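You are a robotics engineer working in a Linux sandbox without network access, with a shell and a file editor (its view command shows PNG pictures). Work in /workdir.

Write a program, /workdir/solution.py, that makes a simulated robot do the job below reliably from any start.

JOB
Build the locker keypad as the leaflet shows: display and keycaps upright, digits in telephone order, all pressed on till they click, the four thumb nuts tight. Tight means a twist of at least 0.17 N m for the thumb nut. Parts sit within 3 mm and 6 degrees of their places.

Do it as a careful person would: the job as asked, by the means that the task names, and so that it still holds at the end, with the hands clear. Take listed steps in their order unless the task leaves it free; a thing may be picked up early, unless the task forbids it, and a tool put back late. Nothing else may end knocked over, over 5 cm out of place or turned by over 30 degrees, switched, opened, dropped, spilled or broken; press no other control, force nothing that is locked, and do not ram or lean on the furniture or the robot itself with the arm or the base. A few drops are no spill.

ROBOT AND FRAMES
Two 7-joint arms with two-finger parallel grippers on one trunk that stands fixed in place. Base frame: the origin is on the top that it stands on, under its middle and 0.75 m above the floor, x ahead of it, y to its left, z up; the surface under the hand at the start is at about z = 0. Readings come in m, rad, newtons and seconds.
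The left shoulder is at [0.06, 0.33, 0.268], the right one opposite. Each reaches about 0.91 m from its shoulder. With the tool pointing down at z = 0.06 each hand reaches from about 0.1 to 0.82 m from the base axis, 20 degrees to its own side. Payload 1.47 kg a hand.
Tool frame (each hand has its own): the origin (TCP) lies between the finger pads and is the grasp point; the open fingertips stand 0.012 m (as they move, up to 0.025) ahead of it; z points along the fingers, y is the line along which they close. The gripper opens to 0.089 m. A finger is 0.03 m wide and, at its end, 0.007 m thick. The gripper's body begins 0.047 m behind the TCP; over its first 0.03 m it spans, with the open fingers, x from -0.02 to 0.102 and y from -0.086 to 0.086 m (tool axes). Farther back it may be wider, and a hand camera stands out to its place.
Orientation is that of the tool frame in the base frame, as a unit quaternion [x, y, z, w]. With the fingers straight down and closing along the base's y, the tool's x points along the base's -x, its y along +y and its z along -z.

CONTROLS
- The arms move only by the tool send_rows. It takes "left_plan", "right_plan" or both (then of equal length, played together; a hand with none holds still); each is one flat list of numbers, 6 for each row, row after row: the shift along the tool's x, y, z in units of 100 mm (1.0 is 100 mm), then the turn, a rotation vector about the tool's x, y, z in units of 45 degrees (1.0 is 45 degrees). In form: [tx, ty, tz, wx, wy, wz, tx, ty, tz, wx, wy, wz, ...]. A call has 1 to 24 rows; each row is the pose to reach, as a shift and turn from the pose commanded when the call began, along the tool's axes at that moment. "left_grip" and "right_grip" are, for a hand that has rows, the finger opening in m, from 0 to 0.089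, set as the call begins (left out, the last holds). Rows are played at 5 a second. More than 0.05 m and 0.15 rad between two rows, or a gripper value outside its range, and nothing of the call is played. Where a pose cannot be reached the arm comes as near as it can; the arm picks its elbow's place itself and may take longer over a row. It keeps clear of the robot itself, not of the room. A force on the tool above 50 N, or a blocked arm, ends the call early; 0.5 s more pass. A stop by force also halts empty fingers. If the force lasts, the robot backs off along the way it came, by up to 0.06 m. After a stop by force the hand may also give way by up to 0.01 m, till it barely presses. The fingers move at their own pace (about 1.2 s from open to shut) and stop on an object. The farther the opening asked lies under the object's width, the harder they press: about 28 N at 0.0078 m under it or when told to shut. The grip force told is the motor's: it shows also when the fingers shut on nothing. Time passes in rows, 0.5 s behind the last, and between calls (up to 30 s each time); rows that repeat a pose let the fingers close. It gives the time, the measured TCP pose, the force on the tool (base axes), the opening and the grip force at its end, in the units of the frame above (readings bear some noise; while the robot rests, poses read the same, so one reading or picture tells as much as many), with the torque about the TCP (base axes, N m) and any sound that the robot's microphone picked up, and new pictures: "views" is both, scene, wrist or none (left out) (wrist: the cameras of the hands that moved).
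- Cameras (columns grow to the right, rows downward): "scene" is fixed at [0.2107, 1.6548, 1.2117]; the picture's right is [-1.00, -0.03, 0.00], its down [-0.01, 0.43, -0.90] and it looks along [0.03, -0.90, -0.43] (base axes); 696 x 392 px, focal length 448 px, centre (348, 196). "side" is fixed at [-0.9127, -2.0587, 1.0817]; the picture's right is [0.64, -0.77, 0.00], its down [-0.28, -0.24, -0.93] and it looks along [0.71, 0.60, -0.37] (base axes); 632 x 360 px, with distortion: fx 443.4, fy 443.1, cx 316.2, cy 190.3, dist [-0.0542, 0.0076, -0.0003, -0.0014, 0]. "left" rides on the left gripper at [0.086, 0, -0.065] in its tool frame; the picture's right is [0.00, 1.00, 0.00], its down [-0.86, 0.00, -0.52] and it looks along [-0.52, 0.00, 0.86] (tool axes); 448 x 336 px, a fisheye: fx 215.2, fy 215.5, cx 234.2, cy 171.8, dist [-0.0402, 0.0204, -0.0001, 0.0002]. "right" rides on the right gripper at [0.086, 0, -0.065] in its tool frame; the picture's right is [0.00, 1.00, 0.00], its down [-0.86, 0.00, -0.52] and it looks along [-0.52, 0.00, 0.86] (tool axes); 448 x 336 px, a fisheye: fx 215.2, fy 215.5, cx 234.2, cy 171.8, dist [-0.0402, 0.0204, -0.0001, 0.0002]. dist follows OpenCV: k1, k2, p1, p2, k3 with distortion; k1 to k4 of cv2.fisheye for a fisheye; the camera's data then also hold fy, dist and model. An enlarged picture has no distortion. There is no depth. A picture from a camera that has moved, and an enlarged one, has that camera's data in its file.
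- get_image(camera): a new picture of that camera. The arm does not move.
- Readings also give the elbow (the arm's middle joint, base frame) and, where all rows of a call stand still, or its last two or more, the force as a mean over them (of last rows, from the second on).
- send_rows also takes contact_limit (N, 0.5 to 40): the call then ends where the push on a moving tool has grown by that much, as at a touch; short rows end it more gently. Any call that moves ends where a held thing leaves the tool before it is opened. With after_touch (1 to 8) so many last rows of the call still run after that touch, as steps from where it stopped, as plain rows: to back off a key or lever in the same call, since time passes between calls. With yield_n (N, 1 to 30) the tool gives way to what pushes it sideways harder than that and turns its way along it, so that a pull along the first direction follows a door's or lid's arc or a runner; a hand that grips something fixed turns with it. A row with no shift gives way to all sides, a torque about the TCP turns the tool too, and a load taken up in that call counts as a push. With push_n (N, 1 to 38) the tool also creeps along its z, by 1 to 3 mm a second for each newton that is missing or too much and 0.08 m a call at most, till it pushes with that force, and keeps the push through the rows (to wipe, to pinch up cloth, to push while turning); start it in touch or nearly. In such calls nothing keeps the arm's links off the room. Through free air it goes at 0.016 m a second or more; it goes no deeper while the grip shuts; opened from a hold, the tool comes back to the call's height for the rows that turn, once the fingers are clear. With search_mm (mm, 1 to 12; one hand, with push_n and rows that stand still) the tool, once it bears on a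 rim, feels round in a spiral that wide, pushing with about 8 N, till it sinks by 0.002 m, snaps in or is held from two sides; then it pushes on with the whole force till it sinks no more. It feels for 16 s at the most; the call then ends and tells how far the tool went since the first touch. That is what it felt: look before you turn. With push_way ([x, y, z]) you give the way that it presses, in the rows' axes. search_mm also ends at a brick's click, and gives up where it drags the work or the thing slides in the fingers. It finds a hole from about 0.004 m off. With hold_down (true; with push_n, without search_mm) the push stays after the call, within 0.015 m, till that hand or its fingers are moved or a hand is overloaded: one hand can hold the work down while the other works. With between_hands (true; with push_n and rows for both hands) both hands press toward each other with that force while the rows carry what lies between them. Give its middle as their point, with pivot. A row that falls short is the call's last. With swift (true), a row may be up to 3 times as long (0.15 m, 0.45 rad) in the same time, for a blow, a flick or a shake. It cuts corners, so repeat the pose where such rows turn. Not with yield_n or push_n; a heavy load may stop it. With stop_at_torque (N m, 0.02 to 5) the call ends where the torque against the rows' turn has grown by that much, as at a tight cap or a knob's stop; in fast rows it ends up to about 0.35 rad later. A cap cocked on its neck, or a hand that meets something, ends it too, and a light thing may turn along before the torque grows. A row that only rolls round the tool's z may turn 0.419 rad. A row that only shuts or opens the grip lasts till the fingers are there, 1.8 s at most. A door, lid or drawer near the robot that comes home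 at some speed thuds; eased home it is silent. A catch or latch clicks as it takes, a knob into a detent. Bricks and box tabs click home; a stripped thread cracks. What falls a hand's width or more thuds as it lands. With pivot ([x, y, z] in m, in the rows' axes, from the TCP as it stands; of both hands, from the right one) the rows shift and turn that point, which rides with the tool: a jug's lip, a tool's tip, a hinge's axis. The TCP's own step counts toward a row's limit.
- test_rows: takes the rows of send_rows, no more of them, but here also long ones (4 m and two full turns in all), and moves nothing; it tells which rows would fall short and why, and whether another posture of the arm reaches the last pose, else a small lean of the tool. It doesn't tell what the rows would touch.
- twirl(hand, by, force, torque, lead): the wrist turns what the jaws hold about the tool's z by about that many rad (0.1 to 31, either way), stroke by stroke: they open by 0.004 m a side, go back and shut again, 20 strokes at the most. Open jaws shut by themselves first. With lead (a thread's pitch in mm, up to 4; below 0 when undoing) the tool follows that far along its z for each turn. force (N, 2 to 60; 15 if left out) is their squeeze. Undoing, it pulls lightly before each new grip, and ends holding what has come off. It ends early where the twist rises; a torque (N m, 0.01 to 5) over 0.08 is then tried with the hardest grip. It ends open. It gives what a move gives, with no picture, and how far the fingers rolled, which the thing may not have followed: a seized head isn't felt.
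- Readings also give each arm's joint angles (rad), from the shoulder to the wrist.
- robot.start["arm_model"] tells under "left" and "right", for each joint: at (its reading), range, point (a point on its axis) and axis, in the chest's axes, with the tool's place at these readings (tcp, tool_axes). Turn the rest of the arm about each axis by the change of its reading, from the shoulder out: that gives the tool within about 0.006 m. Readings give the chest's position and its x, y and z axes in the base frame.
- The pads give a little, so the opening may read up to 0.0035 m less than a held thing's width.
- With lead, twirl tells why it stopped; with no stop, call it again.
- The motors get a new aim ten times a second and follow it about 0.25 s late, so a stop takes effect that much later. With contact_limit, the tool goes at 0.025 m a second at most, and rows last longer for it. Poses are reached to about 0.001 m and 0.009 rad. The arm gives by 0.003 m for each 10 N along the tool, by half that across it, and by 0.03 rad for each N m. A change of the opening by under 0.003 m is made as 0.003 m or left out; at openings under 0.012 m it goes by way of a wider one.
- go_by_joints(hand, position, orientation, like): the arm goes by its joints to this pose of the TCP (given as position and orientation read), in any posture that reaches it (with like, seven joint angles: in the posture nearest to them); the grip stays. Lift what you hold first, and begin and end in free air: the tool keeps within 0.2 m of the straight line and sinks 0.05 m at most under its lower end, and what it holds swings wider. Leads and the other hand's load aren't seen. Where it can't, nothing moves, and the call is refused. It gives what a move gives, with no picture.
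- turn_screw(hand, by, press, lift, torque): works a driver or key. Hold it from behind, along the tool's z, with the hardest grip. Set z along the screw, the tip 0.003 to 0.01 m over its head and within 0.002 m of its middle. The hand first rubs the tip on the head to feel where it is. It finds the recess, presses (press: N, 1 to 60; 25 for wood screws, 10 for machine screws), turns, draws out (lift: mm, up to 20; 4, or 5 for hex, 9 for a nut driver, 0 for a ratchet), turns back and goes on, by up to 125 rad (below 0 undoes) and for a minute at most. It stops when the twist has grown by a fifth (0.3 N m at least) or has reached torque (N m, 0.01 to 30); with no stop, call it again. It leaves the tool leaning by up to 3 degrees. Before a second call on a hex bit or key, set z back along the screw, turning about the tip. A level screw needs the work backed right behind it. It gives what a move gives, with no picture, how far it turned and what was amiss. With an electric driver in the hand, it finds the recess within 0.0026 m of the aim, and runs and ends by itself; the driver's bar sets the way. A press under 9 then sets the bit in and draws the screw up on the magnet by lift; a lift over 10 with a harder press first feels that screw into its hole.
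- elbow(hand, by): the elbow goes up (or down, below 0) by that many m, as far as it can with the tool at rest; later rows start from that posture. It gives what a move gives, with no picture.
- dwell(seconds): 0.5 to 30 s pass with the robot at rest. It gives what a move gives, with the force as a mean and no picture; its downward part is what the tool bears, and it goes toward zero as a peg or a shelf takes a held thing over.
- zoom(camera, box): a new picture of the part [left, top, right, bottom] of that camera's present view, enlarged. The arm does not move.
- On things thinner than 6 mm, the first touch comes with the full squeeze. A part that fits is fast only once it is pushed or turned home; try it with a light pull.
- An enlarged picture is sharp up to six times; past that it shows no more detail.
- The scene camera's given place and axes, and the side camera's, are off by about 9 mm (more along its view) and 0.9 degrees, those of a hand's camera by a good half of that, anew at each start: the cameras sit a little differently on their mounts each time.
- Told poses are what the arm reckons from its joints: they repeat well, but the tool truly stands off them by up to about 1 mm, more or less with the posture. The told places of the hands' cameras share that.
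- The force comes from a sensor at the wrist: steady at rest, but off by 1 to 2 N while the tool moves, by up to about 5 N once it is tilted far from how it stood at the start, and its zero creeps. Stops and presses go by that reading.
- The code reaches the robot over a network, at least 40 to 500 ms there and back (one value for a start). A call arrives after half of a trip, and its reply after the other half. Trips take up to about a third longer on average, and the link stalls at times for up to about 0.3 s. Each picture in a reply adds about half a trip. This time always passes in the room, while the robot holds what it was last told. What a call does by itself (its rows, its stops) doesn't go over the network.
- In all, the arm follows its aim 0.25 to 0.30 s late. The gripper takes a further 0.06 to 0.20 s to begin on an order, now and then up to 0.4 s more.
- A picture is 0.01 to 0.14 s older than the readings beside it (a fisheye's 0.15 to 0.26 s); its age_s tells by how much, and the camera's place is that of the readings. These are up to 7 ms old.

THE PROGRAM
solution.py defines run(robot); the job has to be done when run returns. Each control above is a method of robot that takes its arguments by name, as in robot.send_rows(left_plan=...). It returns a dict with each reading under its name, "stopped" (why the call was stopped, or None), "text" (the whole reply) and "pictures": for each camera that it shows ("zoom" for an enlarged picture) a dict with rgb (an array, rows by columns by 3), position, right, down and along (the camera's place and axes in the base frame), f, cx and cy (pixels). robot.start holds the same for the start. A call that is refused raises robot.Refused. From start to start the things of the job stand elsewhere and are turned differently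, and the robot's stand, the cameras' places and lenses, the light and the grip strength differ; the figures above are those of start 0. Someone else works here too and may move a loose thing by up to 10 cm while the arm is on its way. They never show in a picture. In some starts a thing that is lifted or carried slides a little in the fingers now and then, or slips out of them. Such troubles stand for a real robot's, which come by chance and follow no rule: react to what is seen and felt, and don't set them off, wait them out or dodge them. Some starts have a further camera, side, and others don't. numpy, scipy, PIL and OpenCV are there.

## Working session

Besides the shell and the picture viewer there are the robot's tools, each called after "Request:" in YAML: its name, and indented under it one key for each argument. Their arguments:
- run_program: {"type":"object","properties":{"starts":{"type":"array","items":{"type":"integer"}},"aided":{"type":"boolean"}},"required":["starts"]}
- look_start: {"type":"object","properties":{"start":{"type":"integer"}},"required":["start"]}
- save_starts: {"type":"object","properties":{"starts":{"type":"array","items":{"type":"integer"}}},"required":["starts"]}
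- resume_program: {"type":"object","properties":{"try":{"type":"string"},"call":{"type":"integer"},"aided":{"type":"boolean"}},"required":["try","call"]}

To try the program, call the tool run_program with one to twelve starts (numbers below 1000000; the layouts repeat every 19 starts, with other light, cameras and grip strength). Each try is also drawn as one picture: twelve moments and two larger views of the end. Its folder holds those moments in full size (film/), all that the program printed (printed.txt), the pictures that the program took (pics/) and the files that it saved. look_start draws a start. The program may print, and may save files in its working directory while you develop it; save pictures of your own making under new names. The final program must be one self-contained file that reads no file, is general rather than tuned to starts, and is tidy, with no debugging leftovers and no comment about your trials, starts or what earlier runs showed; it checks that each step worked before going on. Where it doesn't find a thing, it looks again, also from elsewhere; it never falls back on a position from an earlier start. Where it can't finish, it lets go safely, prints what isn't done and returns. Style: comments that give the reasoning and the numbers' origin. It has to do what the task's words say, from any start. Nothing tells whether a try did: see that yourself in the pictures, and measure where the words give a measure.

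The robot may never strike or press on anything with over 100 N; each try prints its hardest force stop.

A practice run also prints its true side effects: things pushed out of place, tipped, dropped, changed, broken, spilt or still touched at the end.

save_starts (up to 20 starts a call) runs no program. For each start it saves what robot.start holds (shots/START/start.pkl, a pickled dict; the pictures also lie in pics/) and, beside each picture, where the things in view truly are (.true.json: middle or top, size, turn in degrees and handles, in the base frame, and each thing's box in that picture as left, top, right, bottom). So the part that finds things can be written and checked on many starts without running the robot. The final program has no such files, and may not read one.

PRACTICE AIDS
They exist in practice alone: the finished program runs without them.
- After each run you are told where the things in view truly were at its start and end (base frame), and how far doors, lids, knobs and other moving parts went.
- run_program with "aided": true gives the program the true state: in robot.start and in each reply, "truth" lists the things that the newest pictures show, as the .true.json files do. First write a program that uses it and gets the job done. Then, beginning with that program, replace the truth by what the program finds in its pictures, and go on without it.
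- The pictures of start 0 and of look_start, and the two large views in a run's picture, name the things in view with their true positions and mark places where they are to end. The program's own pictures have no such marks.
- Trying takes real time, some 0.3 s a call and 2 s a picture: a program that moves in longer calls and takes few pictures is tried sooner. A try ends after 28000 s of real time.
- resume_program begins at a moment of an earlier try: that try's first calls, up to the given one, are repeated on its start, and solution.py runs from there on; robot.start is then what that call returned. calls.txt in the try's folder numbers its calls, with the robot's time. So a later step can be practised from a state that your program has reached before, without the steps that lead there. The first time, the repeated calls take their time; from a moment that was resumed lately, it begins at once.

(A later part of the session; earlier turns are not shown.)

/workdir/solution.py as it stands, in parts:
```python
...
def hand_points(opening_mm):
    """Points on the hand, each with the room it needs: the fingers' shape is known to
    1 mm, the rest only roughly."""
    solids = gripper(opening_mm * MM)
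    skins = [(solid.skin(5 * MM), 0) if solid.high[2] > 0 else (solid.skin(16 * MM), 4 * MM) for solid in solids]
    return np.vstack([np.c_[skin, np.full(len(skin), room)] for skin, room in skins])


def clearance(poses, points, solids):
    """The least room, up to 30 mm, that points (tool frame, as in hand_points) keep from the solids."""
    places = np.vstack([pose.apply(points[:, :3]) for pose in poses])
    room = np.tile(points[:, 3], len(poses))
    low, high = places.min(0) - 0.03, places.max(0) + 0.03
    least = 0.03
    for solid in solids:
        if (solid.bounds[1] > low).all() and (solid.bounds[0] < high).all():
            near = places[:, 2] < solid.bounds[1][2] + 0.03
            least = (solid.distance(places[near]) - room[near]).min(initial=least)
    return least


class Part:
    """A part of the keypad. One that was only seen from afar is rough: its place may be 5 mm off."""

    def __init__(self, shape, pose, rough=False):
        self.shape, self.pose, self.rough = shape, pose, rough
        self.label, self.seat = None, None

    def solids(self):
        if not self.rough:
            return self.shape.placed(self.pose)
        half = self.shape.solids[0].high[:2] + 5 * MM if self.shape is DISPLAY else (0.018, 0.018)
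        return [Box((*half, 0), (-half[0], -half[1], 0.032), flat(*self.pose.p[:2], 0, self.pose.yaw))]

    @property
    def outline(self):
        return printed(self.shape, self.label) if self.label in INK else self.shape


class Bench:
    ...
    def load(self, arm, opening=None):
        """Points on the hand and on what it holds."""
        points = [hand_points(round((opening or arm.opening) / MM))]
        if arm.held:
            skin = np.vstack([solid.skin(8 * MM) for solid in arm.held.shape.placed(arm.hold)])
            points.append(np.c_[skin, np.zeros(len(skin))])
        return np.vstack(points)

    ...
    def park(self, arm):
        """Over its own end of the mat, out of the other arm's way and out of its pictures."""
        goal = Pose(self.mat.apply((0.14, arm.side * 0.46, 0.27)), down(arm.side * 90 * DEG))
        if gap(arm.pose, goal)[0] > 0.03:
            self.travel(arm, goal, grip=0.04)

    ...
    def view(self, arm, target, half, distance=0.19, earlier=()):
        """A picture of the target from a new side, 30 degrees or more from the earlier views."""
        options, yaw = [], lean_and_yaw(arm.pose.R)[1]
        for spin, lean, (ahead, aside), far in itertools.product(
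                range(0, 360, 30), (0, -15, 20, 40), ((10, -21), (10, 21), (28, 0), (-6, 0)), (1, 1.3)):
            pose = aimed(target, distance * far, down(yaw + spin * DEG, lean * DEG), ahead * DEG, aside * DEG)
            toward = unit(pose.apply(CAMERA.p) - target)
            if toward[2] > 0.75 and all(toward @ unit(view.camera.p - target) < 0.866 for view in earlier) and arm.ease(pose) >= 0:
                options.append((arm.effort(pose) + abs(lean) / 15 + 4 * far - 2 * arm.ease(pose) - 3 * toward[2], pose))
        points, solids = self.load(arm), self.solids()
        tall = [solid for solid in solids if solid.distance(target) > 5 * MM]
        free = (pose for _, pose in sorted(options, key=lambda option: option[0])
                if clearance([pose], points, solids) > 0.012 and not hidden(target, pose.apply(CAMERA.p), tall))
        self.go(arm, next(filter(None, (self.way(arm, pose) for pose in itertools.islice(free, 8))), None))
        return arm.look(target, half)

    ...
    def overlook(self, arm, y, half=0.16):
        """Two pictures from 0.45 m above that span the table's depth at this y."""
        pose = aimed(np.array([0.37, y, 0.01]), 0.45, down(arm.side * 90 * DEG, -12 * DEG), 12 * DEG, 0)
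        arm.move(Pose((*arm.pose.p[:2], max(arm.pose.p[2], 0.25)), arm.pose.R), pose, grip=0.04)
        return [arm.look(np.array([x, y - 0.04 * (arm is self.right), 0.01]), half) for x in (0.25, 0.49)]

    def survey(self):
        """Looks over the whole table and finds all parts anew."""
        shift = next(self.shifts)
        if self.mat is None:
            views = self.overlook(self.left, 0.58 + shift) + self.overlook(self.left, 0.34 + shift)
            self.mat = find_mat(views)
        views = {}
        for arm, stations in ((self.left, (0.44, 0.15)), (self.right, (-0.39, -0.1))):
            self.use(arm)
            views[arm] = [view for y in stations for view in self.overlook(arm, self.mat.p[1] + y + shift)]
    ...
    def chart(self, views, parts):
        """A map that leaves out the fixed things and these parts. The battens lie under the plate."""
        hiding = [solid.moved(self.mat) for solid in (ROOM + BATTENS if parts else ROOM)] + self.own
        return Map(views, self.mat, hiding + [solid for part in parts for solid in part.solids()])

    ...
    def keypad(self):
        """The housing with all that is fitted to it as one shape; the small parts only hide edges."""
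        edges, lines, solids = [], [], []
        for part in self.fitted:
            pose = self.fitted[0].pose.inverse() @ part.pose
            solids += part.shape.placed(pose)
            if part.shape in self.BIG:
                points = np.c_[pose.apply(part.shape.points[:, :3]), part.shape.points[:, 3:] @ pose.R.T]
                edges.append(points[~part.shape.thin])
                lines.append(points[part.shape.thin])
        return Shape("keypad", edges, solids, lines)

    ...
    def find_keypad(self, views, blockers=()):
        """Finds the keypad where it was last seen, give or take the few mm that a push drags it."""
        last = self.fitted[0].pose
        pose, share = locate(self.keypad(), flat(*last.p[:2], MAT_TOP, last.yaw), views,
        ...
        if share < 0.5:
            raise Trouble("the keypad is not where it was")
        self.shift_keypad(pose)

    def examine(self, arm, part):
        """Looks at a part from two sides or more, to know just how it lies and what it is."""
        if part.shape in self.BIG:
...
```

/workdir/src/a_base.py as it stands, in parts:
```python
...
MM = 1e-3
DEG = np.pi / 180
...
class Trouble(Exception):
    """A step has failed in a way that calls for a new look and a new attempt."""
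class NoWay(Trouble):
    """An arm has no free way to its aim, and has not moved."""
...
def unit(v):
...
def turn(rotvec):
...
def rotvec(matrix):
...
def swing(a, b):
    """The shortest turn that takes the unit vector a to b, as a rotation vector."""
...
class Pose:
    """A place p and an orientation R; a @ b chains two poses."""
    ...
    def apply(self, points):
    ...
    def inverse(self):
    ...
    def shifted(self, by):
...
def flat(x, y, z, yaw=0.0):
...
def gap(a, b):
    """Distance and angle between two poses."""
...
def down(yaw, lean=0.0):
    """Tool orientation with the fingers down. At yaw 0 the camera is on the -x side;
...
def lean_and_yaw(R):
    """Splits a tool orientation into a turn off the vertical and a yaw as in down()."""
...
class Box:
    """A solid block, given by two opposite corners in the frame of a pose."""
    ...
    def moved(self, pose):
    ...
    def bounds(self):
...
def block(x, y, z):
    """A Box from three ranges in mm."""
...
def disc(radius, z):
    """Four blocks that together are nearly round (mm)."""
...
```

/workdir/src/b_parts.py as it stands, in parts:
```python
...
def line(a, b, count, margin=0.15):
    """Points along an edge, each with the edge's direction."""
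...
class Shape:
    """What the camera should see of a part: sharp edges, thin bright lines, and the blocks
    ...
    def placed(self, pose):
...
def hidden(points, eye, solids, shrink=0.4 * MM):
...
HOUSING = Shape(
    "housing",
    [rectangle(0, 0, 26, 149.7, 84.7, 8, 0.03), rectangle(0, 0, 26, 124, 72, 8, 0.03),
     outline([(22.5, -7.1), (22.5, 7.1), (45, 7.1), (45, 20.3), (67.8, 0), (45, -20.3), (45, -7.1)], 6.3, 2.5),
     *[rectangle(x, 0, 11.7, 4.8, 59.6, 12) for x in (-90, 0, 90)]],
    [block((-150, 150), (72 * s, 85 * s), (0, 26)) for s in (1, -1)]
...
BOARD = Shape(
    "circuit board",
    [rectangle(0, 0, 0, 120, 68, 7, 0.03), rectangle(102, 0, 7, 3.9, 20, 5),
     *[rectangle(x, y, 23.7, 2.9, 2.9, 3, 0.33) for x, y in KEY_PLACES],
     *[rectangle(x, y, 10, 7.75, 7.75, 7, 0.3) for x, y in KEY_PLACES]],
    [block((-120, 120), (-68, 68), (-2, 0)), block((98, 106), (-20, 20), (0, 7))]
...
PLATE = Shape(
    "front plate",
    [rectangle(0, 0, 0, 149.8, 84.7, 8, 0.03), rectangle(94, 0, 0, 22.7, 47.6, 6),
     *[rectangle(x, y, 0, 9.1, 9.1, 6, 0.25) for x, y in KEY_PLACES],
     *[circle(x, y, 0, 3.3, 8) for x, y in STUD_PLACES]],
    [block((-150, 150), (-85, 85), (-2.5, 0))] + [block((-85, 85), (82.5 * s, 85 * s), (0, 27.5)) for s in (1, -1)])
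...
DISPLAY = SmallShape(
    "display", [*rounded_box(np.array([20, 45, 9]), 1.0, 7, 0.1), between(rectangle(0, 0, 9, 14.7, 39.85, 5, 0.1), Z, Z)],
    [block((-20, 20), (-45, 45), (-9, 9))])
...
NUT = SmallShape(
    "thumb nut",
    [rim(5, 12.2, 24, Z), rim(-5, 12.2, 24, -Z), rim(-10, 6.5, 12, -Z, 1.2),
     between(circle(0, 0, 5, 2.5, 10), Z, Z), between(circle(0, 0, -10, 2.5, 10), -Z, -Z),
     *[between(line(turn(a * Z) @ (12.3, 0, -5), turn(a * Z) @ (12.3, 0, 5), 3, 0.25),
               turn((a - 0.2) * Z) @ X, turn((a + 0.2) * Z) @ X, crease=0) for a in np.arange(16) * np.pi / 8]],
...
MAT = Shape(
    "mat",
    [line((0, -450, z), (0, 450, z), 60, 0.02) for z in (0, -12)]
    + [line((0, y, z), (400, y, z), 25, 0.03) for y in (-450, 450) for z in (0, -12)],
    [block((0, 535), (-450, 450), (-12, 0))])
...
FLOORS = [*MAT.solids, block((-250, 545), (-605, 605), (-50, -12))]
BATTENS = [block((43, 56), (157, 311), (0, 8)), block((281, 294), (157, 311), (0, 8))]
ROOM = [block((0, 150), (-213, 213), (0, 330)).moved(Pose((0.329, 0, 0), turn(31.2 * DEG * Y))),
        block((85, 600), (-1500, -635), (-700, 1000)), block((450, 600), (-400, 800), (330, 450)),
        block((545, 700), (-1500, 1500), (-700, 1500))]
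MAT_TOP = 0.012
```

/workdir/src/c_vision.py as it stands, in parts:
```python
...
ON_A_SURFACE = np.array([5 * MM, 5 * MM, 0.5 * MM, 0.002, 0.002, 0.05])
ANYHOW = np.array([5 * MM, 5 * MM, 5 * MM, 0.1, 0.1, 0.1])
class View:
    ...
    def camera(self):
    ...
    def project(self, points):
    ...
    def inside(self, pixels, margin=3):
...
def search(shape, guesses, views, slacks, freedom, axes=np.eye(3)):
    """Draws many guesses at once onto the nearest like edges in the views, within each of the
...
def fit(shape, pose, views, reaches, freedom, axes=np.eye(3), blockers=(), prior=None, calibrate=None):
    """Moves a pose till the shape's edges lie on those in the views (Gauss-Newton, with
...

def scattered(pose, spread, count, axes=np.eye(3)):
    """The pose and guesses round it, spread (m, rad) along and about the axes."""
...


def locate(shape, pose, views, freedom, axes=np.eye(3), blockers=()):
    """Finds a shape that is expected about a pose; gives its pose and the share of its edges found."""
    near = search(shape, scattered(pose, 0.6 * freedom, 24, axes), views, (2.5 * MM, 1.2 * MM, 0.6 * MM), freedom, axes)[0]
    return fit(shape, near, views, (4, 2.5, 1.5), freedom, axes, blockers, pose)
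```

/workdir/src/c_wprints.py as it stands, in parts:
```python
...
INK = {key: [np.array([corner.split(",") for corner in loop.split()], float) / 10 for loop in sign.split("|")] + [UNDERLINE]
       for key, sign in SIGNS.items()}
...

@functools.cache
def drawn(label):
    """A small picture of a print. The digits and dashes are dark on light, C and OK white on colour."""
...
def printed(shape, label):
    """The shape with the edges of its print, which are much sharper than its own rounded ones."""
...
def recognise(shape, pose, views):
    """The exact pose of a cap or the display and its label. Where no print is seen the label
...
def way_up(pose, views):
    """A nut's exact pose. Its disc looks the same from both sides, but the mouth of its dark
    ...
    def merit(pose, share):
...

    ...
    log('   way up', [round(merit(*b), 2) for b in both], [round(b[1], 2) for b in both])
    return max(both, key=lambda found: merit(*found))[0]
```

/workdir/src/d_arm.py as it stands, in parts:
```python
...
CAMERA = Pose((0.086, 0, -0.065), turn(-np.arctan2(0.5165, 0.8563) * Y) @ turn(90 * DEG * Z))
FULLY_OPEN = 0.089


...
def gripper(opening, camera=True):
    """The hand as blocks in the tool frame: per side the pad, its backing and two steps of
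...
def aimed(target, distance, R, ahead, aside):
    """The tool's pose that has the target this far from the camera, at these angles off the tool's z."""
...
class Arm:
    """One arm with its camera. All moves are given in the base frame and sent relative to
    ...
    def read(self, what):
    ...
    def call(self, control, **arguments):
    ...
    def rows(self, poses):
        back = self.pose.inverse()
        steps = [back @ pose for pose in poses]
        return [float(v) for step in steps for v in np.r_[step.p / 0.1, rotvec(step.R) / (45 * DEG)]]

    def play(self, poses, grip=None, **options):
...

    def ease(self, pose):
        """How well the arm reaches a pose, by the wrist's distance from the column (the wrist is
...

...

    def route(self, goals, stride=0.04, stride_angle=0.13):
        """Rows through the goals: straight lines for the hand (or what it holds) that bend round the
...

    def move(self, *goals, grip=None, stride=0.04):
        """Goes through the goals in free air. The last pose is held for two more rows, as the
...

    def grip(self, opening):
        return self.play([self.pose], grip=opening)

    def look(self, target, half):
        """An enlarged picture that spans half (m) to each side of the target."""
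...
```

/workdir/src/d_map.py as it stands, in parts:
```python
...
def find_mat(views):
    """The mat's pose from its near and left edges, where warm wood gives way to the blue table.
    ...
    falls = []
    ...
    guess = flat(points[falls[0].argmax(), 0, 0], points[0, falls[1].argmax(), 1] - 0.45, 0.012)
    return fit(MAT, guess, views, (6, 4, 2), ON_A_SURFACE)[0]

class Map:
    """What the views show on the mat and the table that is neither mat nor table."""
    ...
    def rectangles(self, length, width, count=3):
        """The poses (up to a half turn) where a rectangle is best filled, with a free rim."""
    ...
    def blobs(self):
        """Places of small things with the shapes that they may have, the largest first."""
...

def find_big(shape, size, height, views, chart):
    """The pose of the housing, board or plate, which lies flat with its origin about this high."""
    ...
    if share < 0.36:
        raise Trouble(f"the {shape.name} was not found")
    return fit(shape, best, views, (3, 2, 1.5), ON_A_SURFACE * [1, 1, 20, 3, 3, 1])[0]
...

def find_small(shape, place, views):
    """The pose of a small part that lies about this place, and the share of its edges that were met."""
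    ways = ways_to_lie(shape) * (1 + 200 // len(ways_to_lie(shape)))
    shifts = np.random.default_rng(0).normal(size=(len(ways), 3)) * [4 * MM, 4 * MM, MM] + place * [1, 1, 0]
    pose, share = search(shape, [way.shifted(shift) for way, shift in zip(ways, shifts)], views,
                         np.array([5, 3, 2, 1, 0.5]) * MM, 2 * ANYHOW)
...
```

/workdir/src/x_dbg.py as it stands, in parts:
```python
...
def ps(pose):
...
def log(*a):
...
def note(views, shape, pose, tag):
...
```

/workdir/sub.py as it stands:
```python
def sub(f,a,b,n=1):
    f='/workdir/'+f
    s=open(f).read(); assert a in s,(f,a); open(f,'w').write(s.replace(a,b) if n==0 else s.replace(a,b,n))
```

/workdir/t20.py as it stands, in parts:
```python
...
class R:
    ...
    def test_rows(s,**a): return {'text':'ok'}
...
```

```bash
cd /workdir; cat > e1.py <<'E'
from sub import sub
f='src/d_arm.py'
sub(f,'''FULLY_OPEN = 0.089
''','''OUT_OF_REACH = 0.045  # the strain beyond which an arm does not get to a pose
''')
sub(f,'''        back = self.pose.inverse()
        steps = [back @ pose for pose in poses]
        return [float(v) for step in steps for v in np.r_[step.p / 0.1, rotvec(step.R) / (45 * DEG)]]
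''','''        """The poses as rows, whose turns count on past half a turn instead of flipping over."""
        back, rows, last = self.pose.inverse(), [], np.zeros(3)
        for pose in poses:
            step = back @ pose
            twist = rotvec(step.R)
            last = min((twist + k * 2 * np.pi * unit(twist) for k in (0, -1, 1)), key=lambda v: np.linalg.norm(v - last))
            rows += [*step.p / 0.1, *last / (45 * DEG)]
        return [float(v) for v in rows]
''')
s=open(f).read()
a=s.index('    def ease(self'); b=s.index('    def route(self')
s=s[:a]+'''    def to_wrist(self, pose):
        """The level way from the column to the wrist, which is 247 mm behind the TCP."""
        return (pose.apply(-0.247 * Z) - self.shoulder) * [1, 1, 0]

    def strain(self, pose):
        """How far (m) the wrist is outside the ring round the column in which the arm moves with ease."""
        out = np.linalg.norm(self.to_wrist(pose))
        return max(0.24 - out, out - 0.66, 0)

    def awkwardness(self, pose):
        """A price, in seconds, for coming near the end of the reach or of the last joint."""
        return 10 * (self.strain(pose) / 0.02) ** 2 + 30 * max(abs(self.twist(pose)) - 2.6, 0)

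    def effort(self, pose):
        """About how many seconds it takes to get to a pose, with its awkwardness."""
        spin = abs(self.twist(pose) - self.read("joint angles")[6])
        return max(np.linalg.norm(pose.p - self.pose.p) / 0.2, spin / 0.65) + self.awkwardness(pose)

    def reaches(self, goals):
        """Whether the arm can go through these goals, as the robot itself reckons."""
        poses = self.route(goals, 0.1, 0.4)
        if max(map(self.strain, poses)) > max(OUT_OF_REACH, self.strain(self.pose)):
            return False
        some = [poses[round(k)] for k in np.linspace(0, len(poses) - 1, min(len(poses), 24))]
        return "short" not in self.robot.test_rows(**{f"{self.name}_plan": self.rows(some)})["text"]

'''+s[b:]
open(f,'w').write(s)
sub(f,'''    def grip(self, opening):
''','''    def raise_elbow(self):
        """The elbow drifts sideways, where it hampers the arm; this brings it back over the wrist's line."""
        if abs(np.cross(unit(self.to_wrist(self.pose)), self.read("elbow") - self.shoulder)[2]) > 0.12:
            self.call("elbow", hand=self.name, by=0.15)

    def grip(self, opening):
''')

f='src/c_vision.py'
sub(f,'''def scattered(pose, spread, count, axes=np.eye(3)):''','''def scattered(pose, spread, count, axes=np.eye(3)):''')
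sub(f,'''def locate(shape, pose, views, freedom, axes=np.eye(3), blockers=()):
    """Finds a shape that is expected about a pose; gives its pose and the share of its edges found."""
    near = search(shape, scattered(pose, 0.6 * freedom, 24, axes), views, (2.5 * MM, 1.2 * MM, 0.6 * MM), freedom, axes)[0]
''','''def locate(shape, pose, views, freedom, axes=np.eye(3), blockers=(), count=24):
    """Finds a shape that is expected about a pose; gives its pose and the share of its edges found."""
    guesses = scattered(pose, 0.6 * freedom, count, axes)
    near = search(shape, guesses, views, (2.5 * MM, 1.2 * MM, 0.6 * MM), freedom, axes)[0]
''')

f='src/c_wprints.py'
sub(f,'''    return max(both, key=lambda found: merit(*found))[0]''','''    return max(both, key=lambda found: merit(*found))[0]


def levelled(pose):
    """A nut's tilt is seen only to some 6 degrees, and on a flat top it has none or over 40."""
    upright = np.sign(pose.R[2, 2]) * Z
    return Pose(pose.p, turn(swing(pose.R[:, 2], upright)) @ pose.R) if abs(pose.R[2, 2]) > np.cos(15 * DEG) else pose''')

f='src/d_map.py'
sub(f,'''    return fit(MAT, guess, views, (6, 4, 2), ON_A_SURFACE)[0]''','''    # With a longer reach the fit would be drawn to the mat's shadow.
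    return fit(MAT, guess, views, (2.5, 2, 1.5), ON_A_SURFACE)[0]''')
s=open(f).read()
a=s.index('def find_big('); b=s.index('@functools.cache\ndef ways_to_lie')
s=s[:a]+'''def find_big(shape, size, height, views, chart, fallen=None):
    """The pose of the housing, board or plate, or None. It lies flat with its origin about this
    high, or, if something has fallen from a known pose, perhaps aslant on other things near there."""
    def batches():
        for rectangle_pose in chart.rectangles(*size):
            guesses = [flat(*rectangle_pose.p[:2], height, rectangle_pose.yaw + half_turn) for half_turn in (0, np.pi)]
            yield ([pose for guess in guesses for pose in scattered(guess, ON_A_SURFACE * [2, 1, 1, 0, 0, 0.4], 30, guess.R)],
                   ON_A_SURFACE * [1, 1, 1, 0.1, 0.1, 1])
        if fallen:
            guesses = scattered(flat(*fallen.p[:2], 0.038, fallen.yaw), (0.015, 0.025, 0.008, 0.12, 0.03, 0.08), 3000, fallen.R)
            yield from ((guesses[k:k + 100], ANYHOW) for k in range(0, len(guesses), 100))

    best, share = None, 0.0
    for guesses, freedom in batches():
        near = [view for view in views if view.inside(view.project(guesses[0].p), -100)]
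        if near:
            pose, met = search(shape, guesses, near, (4 * MM, 2 * MM, MM), freedom)
            if met > share:
                best, share = fit(shape, pose, views, (3, 2, 1.5), np.maximum(freedom, [0, 0, 0.01, 0.006, 0.006, 0]))[0], met
            log('find big', shape.name, ps(pose), round(met, 2))
        if share > 0.6:
            break
    # The wrong part meets up to 0.3 of the edges, the right one 0.45 even before the camera is calibrated.
    return best if share > 0.36 else None


'''+s[b:]
open(f,'w').write(s)
sub(f,'''def find_small(shape, place, views):
    """The pose of a small part that lies about this place, and the share of its edges that were met."""''','''def find_small(shape, place, views, floor=0.0):
    """The pose of a small part that lies about this place, and the share of its edges that were met.
    floor is how much higher than usual it lies."""''')
sub(f,'''+ place * [1, 1, 0]
''','''+ [*place[:2], floor]
''')
E
python3 e1.py
cat > src/e_bench.py <<'E'


# ---------------------------------------------------------------- moving among the things

@functools.cache
def hand_points(opening_mm):
    """Points on the hand, each with the room it needs: the fingers' shape is known to
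    1 mm, the rest only roughly."""
    solids = gripper(opening_mm * MM)
    skins = [(solid.skin(5 * MM), 0) if solid.high[2] > 0 else (solid.skin(16 * MM), 4 * MM) for solid in solids]
    return np.vstack([np.c_[skin, np.full(len(skin), room)] for skin, room in skins])


def clearance(poses, points, solids):
    """The least room, up to 30 mm, that points (tool frame, as in hand_points) keep from the solids."""
    places = np.vstack([pose.apply(points[:, :3]) for pose in poses])
    room = np.tile(points[:, 3], len(poses))
    low, high = places.min(0) - 0.03, places.max(0) + 0.03
    least = 0.03
    for solid in solids:
        if (solid.bounds[1] > low).all() and (solid.bounds[0] < high).all():
            near = places[:, 2] < solid.bounds[1][2] + 0.03
            least = (solid.distance(places[near]) - room[near]).min(initial=least)
    return least


class Part:
    """A part of the keypad. One that was only seen from afar is rough: its place may be 5 mm off.
    Its label tells which seat it belongs on: a cap's sign, a nut's stud, another part's name."""

    def __init__(self, shape, pose, rough=False):
        self.shape, self.pose, self.rough = shape, pose, rough
        self.label, self.fitter, self.done = None, None, False
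        self.swing, self.turned = None, 0.0  # a nut's free range of yaws, and how far it has been run down

    def solids(self):
        if not self.rough:
            return self.shape.placed(self.pose)
        half = self.shape.solids[0].high[:2] + 5 * MM if self.shape is DISPLAY else (0.018, 0.018)
        return [Box((*half, 0), (-half[0], -half[1], 0.032), flat(*self.pose.p[:2], 0, self.pose.yaw))]

    @property
    def outline(self):
        return printed(self.shape, self.label) if self.label in INK else self.shape


# Where a hand is to go, the poses that it must be able to reach from there, and its opening on the way.
Aim = collections.namedtuple("Aim", "pose then grip", defaults=((), None))


class Motion:
    """What is known to stand on the table, and the ways of the hands among it."""

    def __init__(self, robot):
        readings = dict(robot.start)
        self.left, self.right = self.arms = [Arm(robot, name, readings) for name in ("left", "right")]
        self.mat = None
        self.loose, self.fitted = [], []  # the first of the fitted is the housing itself
        # The arms' columns, and the camera pole with its foot.
        self.own = [solid.moved(Pose(arm.shoulder * [1, 1, 0])) for arm in self.arms for solid in disc(72, (0, 330))]
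        self.own += [block((-50, 50), (-50, 50), (0, 60)), block((-100, 30), (-35, 35), (0, 900))]

    def solids(self, without=None, floors=True):
        fixed = [solid.moved(self.mat) for solid in ROOM + BATTENS + FLOORS * floors] if self.mat else []
        return self.own + fixed + [solid for part in self.loose + self.fitted if part is not without for solid in part.solids()]

    def load(self, arm, opening=None):
        """Points on the hand and on what it holds."""
        points = [hand_points(round((opening or arm.opening) / MM))]
        if arm.held:
            skin = np.vstack([solid.skin(8 * MM) for solid in arm.held.shape.placed(arm.hold)])
            points.append(np.c_[skin, np.zeros(len(skin))])
        return np.vstack(points)

    @staticmethod
    def home(arm, height):
        """A place well out in front of the arm's column, where the hand can turn freely."""
        return np.array([0.44, 0.28 * arm.side, height])

    def styles(self, arm, goal, height):
        """Ways to the goal at a height: level; back from the wall; turning last; turning first;
        turning out in the open, perhaps after a step away from the table's end."""
        start, end = (Pose((*pose.p[:2], height), pose.R) for pose in (arm.pose, goal))
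        inward = [Pose((np.clip(pose.p[0], 0.3, 0.42), *pose.p[1:]), pose.R) for pose in (start, end)]
        in_the_open = [Pose(self.home(arm, height), pose.R) for pose in (start, end)]
        return [[start, *corners, end, goal] for corners in (
            [], inward, [Pose(end.p, start.R)], [Pose(start.p, end.R)],
            in_the_open, [start.shifted(-0.14 * arm.side * Y), *in_the_open])]

    def way(self, arm, aim, roundabout=False):
        """Goals that lead to the aim through free air, each style as low as it clears the things; or None."""
        points, solids = self.load(arm), self.solids()
        need = min(0.012, clearance([arm.pose, aim.pose], points, solids)) - 1.5 * MM
        height = max(arm.pose.p[2], aim.pose.p[2])
        level, *others = zip(*[self.styles(arm, aim.pose, height + lift) for lift in (0, 0.04, 0.09, 0.15)])
        for style in others if roundabout else ([[aim.pose]], level):
            goals = next((goals for goals in style if clearance(arm.route(goals, 0.015), points, solids) > need), None)
            if goals and arm.reaches([*goals, *aim.then]):
                return goals
        return None

    def go(self, arm, goals, grip=None):
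        arm.move(*goals, grip=grip, stride=0.03 if arm.held else 0.04)
        arm.raise_elbow()

    def unwind(self, arm):
        """Takes the hand out into the open and untwists the arm."""
        for R in (arm.pose.R, down(np.pi)):
            aim = Aim(Pose(self.home(arm, 0.22), R))
            goals = self.way(arm, aim) or self.way(arm, aim, roundabout=True)
            if goals:
                self.go(arm, goals)

    def reach(self, arm, aims, purpose):
        """Takes the hand to the first of the aims that it has a way to, and gives that aim's index.
        If there is none, the arm's posture may be to blame, so it is unwound for a second round."""
        for unwound, roundabout in itertools.product((False, True), repeat=2):
            if aims and unwound and not roundabout:
                log('   unwind')
                self.unwind(arm)
            for index, aim in enumerate(aims):
                goals = self.way(arm, aim, roundabout)
                if goals:
                    if index or roundabout: log('   reach', purpose, index, roundabout, len(goals))
                    self.go(arm, goals, aim.grip)
                    return index
        raise NoWay(f"the {arm.name} arm has no way to {purpose}")

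    def park(self, arm):
        """Over its own end of the mat, out of the other arm's way and out of its pictures."""
        goal = Pose(self.mat.apply((0.14, arm.side * 0.46, 0.27)), down(arm.side * 90 * DEG))
        if gap(arm.pose, goal)[0] > 0.03:
            self.reach(arm, [Aim(goal, grip=0.04)], "its resting place")

    def use(self, arm):
        self.park(self.left if arm is self.right else self.right)
        return arm

    def view(self, arm, target, half, distance=0.19, earlier=()):
        """A picture of the target from a new side, 30 degrees or more from the earlier views."""
        options, yaw = [], lean_and_yaw(arm.pose.R)[1]
        for spin, lean, (ahead, aside), far in itertools.product(
                range(0, 360, 30), (0, -15, 20, 40), ((10, -21), (10, 21), (28, 0), (-6, 0)), (1, 1.3)):
            pose = aimed(target, distance * far, down(yaw + spin * DEG, lean * DEG), ahead * DEG, aside * DEG)
            toward = unit(pose.apply(CAMERA.p) - target)
            if (toward[2] > 0.75 and arm.strain(pose) < OUT_OF_REACH
                    and all(toward @ unit(view.camera.p - target) < 0.866 for view in earlier)):
                options.append((arm.effort(pose) + abs(lean) / 15 + 4 * far - 3 * toward[2], pose))
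        points, solids = self.load(arm), self.solids()
        tall = [solid for solid in solids if solid.distance(target) > 5 * MM]
        free = (Aim(pose) for _, pose in sorted(options, key=lambda option: option[0])
                if clearance([pose], points, solids) > 0.012 and not hidden(target, pose.apply(CAMERA.p), tall))
        self.reach(arm, list(itertools.islice(free, 6)), "a good view")
        return arm.look(target, half)

    def two_views(self, arm, target, half, distance=0.19):
        first = self.view(arm, target, half, distance)
        return [first, self.view(arm, target, half, distance, [first])]


# ---------------------------------------------------------------- finding the things

# The big parts' outlines, and the heights of their origins as they are laid out.
BIG = {PLATE: ((0.3, 0.17), 0.0225), BOARD: ((0.24, 0.136), 0.014), HOUSING: ((0.3, 0.17), MAT_TOP)}


class Finding(Motion):
    """Finds the parts with the hands' cameras."""

    def __init__(self, robot):
        super().__init__(robot)
        self.shifts = itertools.cycle((0, 0.04, -0.04))  # each new survey looks from elsewhere
        self.fallen = None  # the last known pose of a big part that got away

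    def overlook(self, arm, y):
        """Two pictures from 0.45 m above that span the table's depth at this y."""
        self.reach(arm, [Aim(aimed(np.array([0.37, y, 0.01]), distance, down(arm.side * 90 * DEG, -12 * DEG), 12 * DEG, 0), grip=0.04)
                         for distance in (0.45, 0.4)], "a view of the table")
        return [arm.look(np.array([x, y - 0.04 * (arm is self.right), 0.01]), 0.16) for x in (0.25, 0.49)]

    def survey(self):
        """Looks over the whole table and finds all parts anew."""
        shift = next(self.shifts)
        if self.mat is None:
            self.mat = find_mat(self.overlook(self.left, 0.58 + shift) + self.overlook(self.left, 0.34 + shift))
        right, left = ([view for y in stations for view in self.overlook(self.use(arm), self.mat.p[1] + y + shift)]
                       for arm, stations in ((self.right, (-0.39, -0.1)), (self.left, (0.44, 0.15))))
        if not self.fitted:
            self.calibrate(self.left, PLATE, left)
            self.calibrate(self.right, BOARD, right)
            self.mat = find_mat(left)
        views, self.loose = left + right, []
        chart = self.chart(views, [])
        if self.fitted:
            # A part that has fallen on it may hide the keypad; it is checked again before each fitting.
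            self.shift_keypad(find_big(self.keypad(), *BIG[HOUSING], views, chart) or self.fitted[0].pose)
        else:
            self.fitted = [self.find(HOUSING, views, chart)]
            self.fitted[0].done = True
        note(views, self.keypad(), self.fitted[0].pose, 'survey')
        self.loose = [self.find(shape, views, chart) for shape in (BOARD, PLATE) if not self.has(shape)]
        for place, shapes in self.chart(views, self.loose + self.fitted).blobs():
            near = [view for view in views if view.inside(view.project(place), 15)]
            if near and all(solid.distance(place) > 3 * MM for part in self.loose for solid in part.solids()):
                pose, share, shape = max(((*find_small(shape, place, near), shape) for shape in shapes), key=lambda f: f[1])
                if share > (0.5 if shape is DISPLAY else 0.3):
                    self.loose.append(Part(shape, flat(*(pose.p if shape is DISPLAY else place)[:2], 0.016, pose.yaw), True))

    def chart(self, views, parts):
        """A map that leaves out the fixed things and these parts. The battens lie under the plate."""
        hiding = [solid.moved(self.mat) for solid in (ROOM + BATTENS if parts else ROOM)] + self.own
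        return Map(views, self.mat, hiding + [solid for part in parts for solid in part.solids()])

    def find(self, shape, views, chart):
        pose = find_big(shape, *BIG[shape], views, chart, self.fallen)
        if pose is None:
            raise Trouble(f"the {shape.name} was not found")
        return Part(shape, pose)

    def calibrate(self, arm, shape, views):
        """Calibrates the arm's camera on a big part, with five views from round about it."""
        (length, _), height = BIG[shape]
        pose = self.find(shape, views, self.chart(views, [])).pose
        self.use(arm)
        round_about = []
        for yaw, slant in ((30, 30), (90, 0), (150, 15), (215, 25), (270, 30)):
            goals = self.way(arm, Aim(aimed(pose.p, 0.28, down(arm.side * yaw * DEG, (slant - 12) * DEG), 12 * DEG, 0)))
            if goals:
                self.go(arm, goals)
                round_about.append(arm.look(pose.p, 0.56 * length))
        calibrate(arm, shape, pose, height, round_about, views)

    def has(self, shape):
        return next((part for part in self.fitted if part.shape is shape), None)

    def keypad(self):
        """The housing with all that is fitted to it as one shape; the small parts only hide edges."""
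        edges, lines, solids = [], [], []
        for part in self.fitted:
            pose = self.fitted[0].pose.inverse() @ part.pose
            solids += part.shape.placed(pose)
            if part.shape in BIG:
                points = np.c_[pose.apply(part.shape.points[:, :3]), part.shape.points[:, 3:] @ pose.R.T]
                edges.append(points[~part.shape.thin])
                lines.append(points[part.shape.thin])
        return Shape("keypad", edges, solids, lines)

    def shift_keypad(self, pose):
        shift = flat(*pose.p[:2], MAT_TOP, pose.yaw) @ self.fitted[0].pose.inverse()
        for part in self.fitted:
            part.pose = shift @ part.pose

    def find_keypad(self, views, blockers=()):
        """Finds the keypad where it was last seen, give or take the few mm that a push drags it."""
        pose, share = locate(self.keypad(), self.fitted[0].pose, views, ON_A_SURFACE * [1, 1, 0.4, 0.25, 0.25, 0.4], blockers=blockers)
        log('keypad', ps(pose), round(share, 2)); note(views, self.keypad(), pose, 'keypad')
        if share < 0.5:
            raise Trouble("the keypad is not where it was")
        self.shift_keypad(pose)

    def floor(self, place):
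        """How much higher than on the table a part lies at this place: the plate's face is 40 mm up."""
        x, y, _ = abs(self.fitted[0].pose.inverse().apply(place))
        return 0.038 * (x < 0.15 and y < 0.085)

    def search_keypad(self, shape):
        """Looks for a small part that has fallen on the keypad, which the survey's map leaves out."""
        housing, best, most = self.fitted[0].pose, None, 0.5
        arm = self.use(self.left if housing.p[1] > 0 else self.right)
        for half in (-0.075, 0.075):
            views = self.two_views(arm, housing.apply((half, 0, 0.04)), 0.11, 0.22)
            for x, y in itertools.product(np.linspace(-0.068, 0.068, 9), repeat=2):
                place = housing.apply((half + x, y, 0))
                pose, share = find_small(shape, place, views, self.floor(place))
                if share > most and all(gap(pose, part.pose)[0] > 8 * MM for part in self.fitted if part.shape is shape):
                    best, most = pose, share
            log('search keypad', best and ps(best), most); note(views, shape, best or housing, 'search')
        if best:
            self.loose.append(Part(shape, best))

    def examine(self, arm, part):
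        """Looks at a part from two sides or more, to know just how it lies and what it is."""
        shape, place, label = part.shape, part.pose.p, None
        if shape in BIG:
            views = self.two_views(arm, place, 0.17, 0.26)
            pose, share = locate(shape, part.pose, views, ANYHOW * [1, 1, 0.4, 0.2, 0.2, 0.4])
            log('big', ps(pose), round(share, 2)); note(views, shape, pose, 'big')
            if share < 0.6:
                raise Trouble(f"the {shape.name} is not where it was")
            part.pose, part.label = pose, shape.name
            return views
        views = self.two_views(arm, place, 0.075)
        while True:
            pose, share = find_small(shape, place, views, self.floor(place))
            log('examine', shape.name, ps(pose), round(share, 2), len(views))
            found = share > 0.45
            if found:
                pose, label = (levelled(way_up(pose, views)), None) if shape is NUT else recognise(shape, pose, views)
            # A print that faces sideways may take four views to be seen.
            if label or found and shape is NUT or len(views) > 2 + found:
                break
            try:
                views.append(self.view(arm, place, 0.075, earlier=views))
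            except NoWay:
                break
        if not found:
            note(views, shape, pose, 'missed')
            raise Trouble(f"the {shape.name} is not where it was")
        part.pose, part.label, part.rough = pose, label, False
        note(views, part.outline, pose, 'examine')
        # The neighbours' exact places tell how much room the fingers have.
        for other in self.loose:
            if other.rough and all(view.inside(view.project(other.pose.p), 50) for view in views[:2]):
                pose, share = find_small(other.shape, other.pose.p, views)
                if share > 0.5:
                    other.pose, other.rough = pose, False
        return views
E
```

```text
(no output)
```

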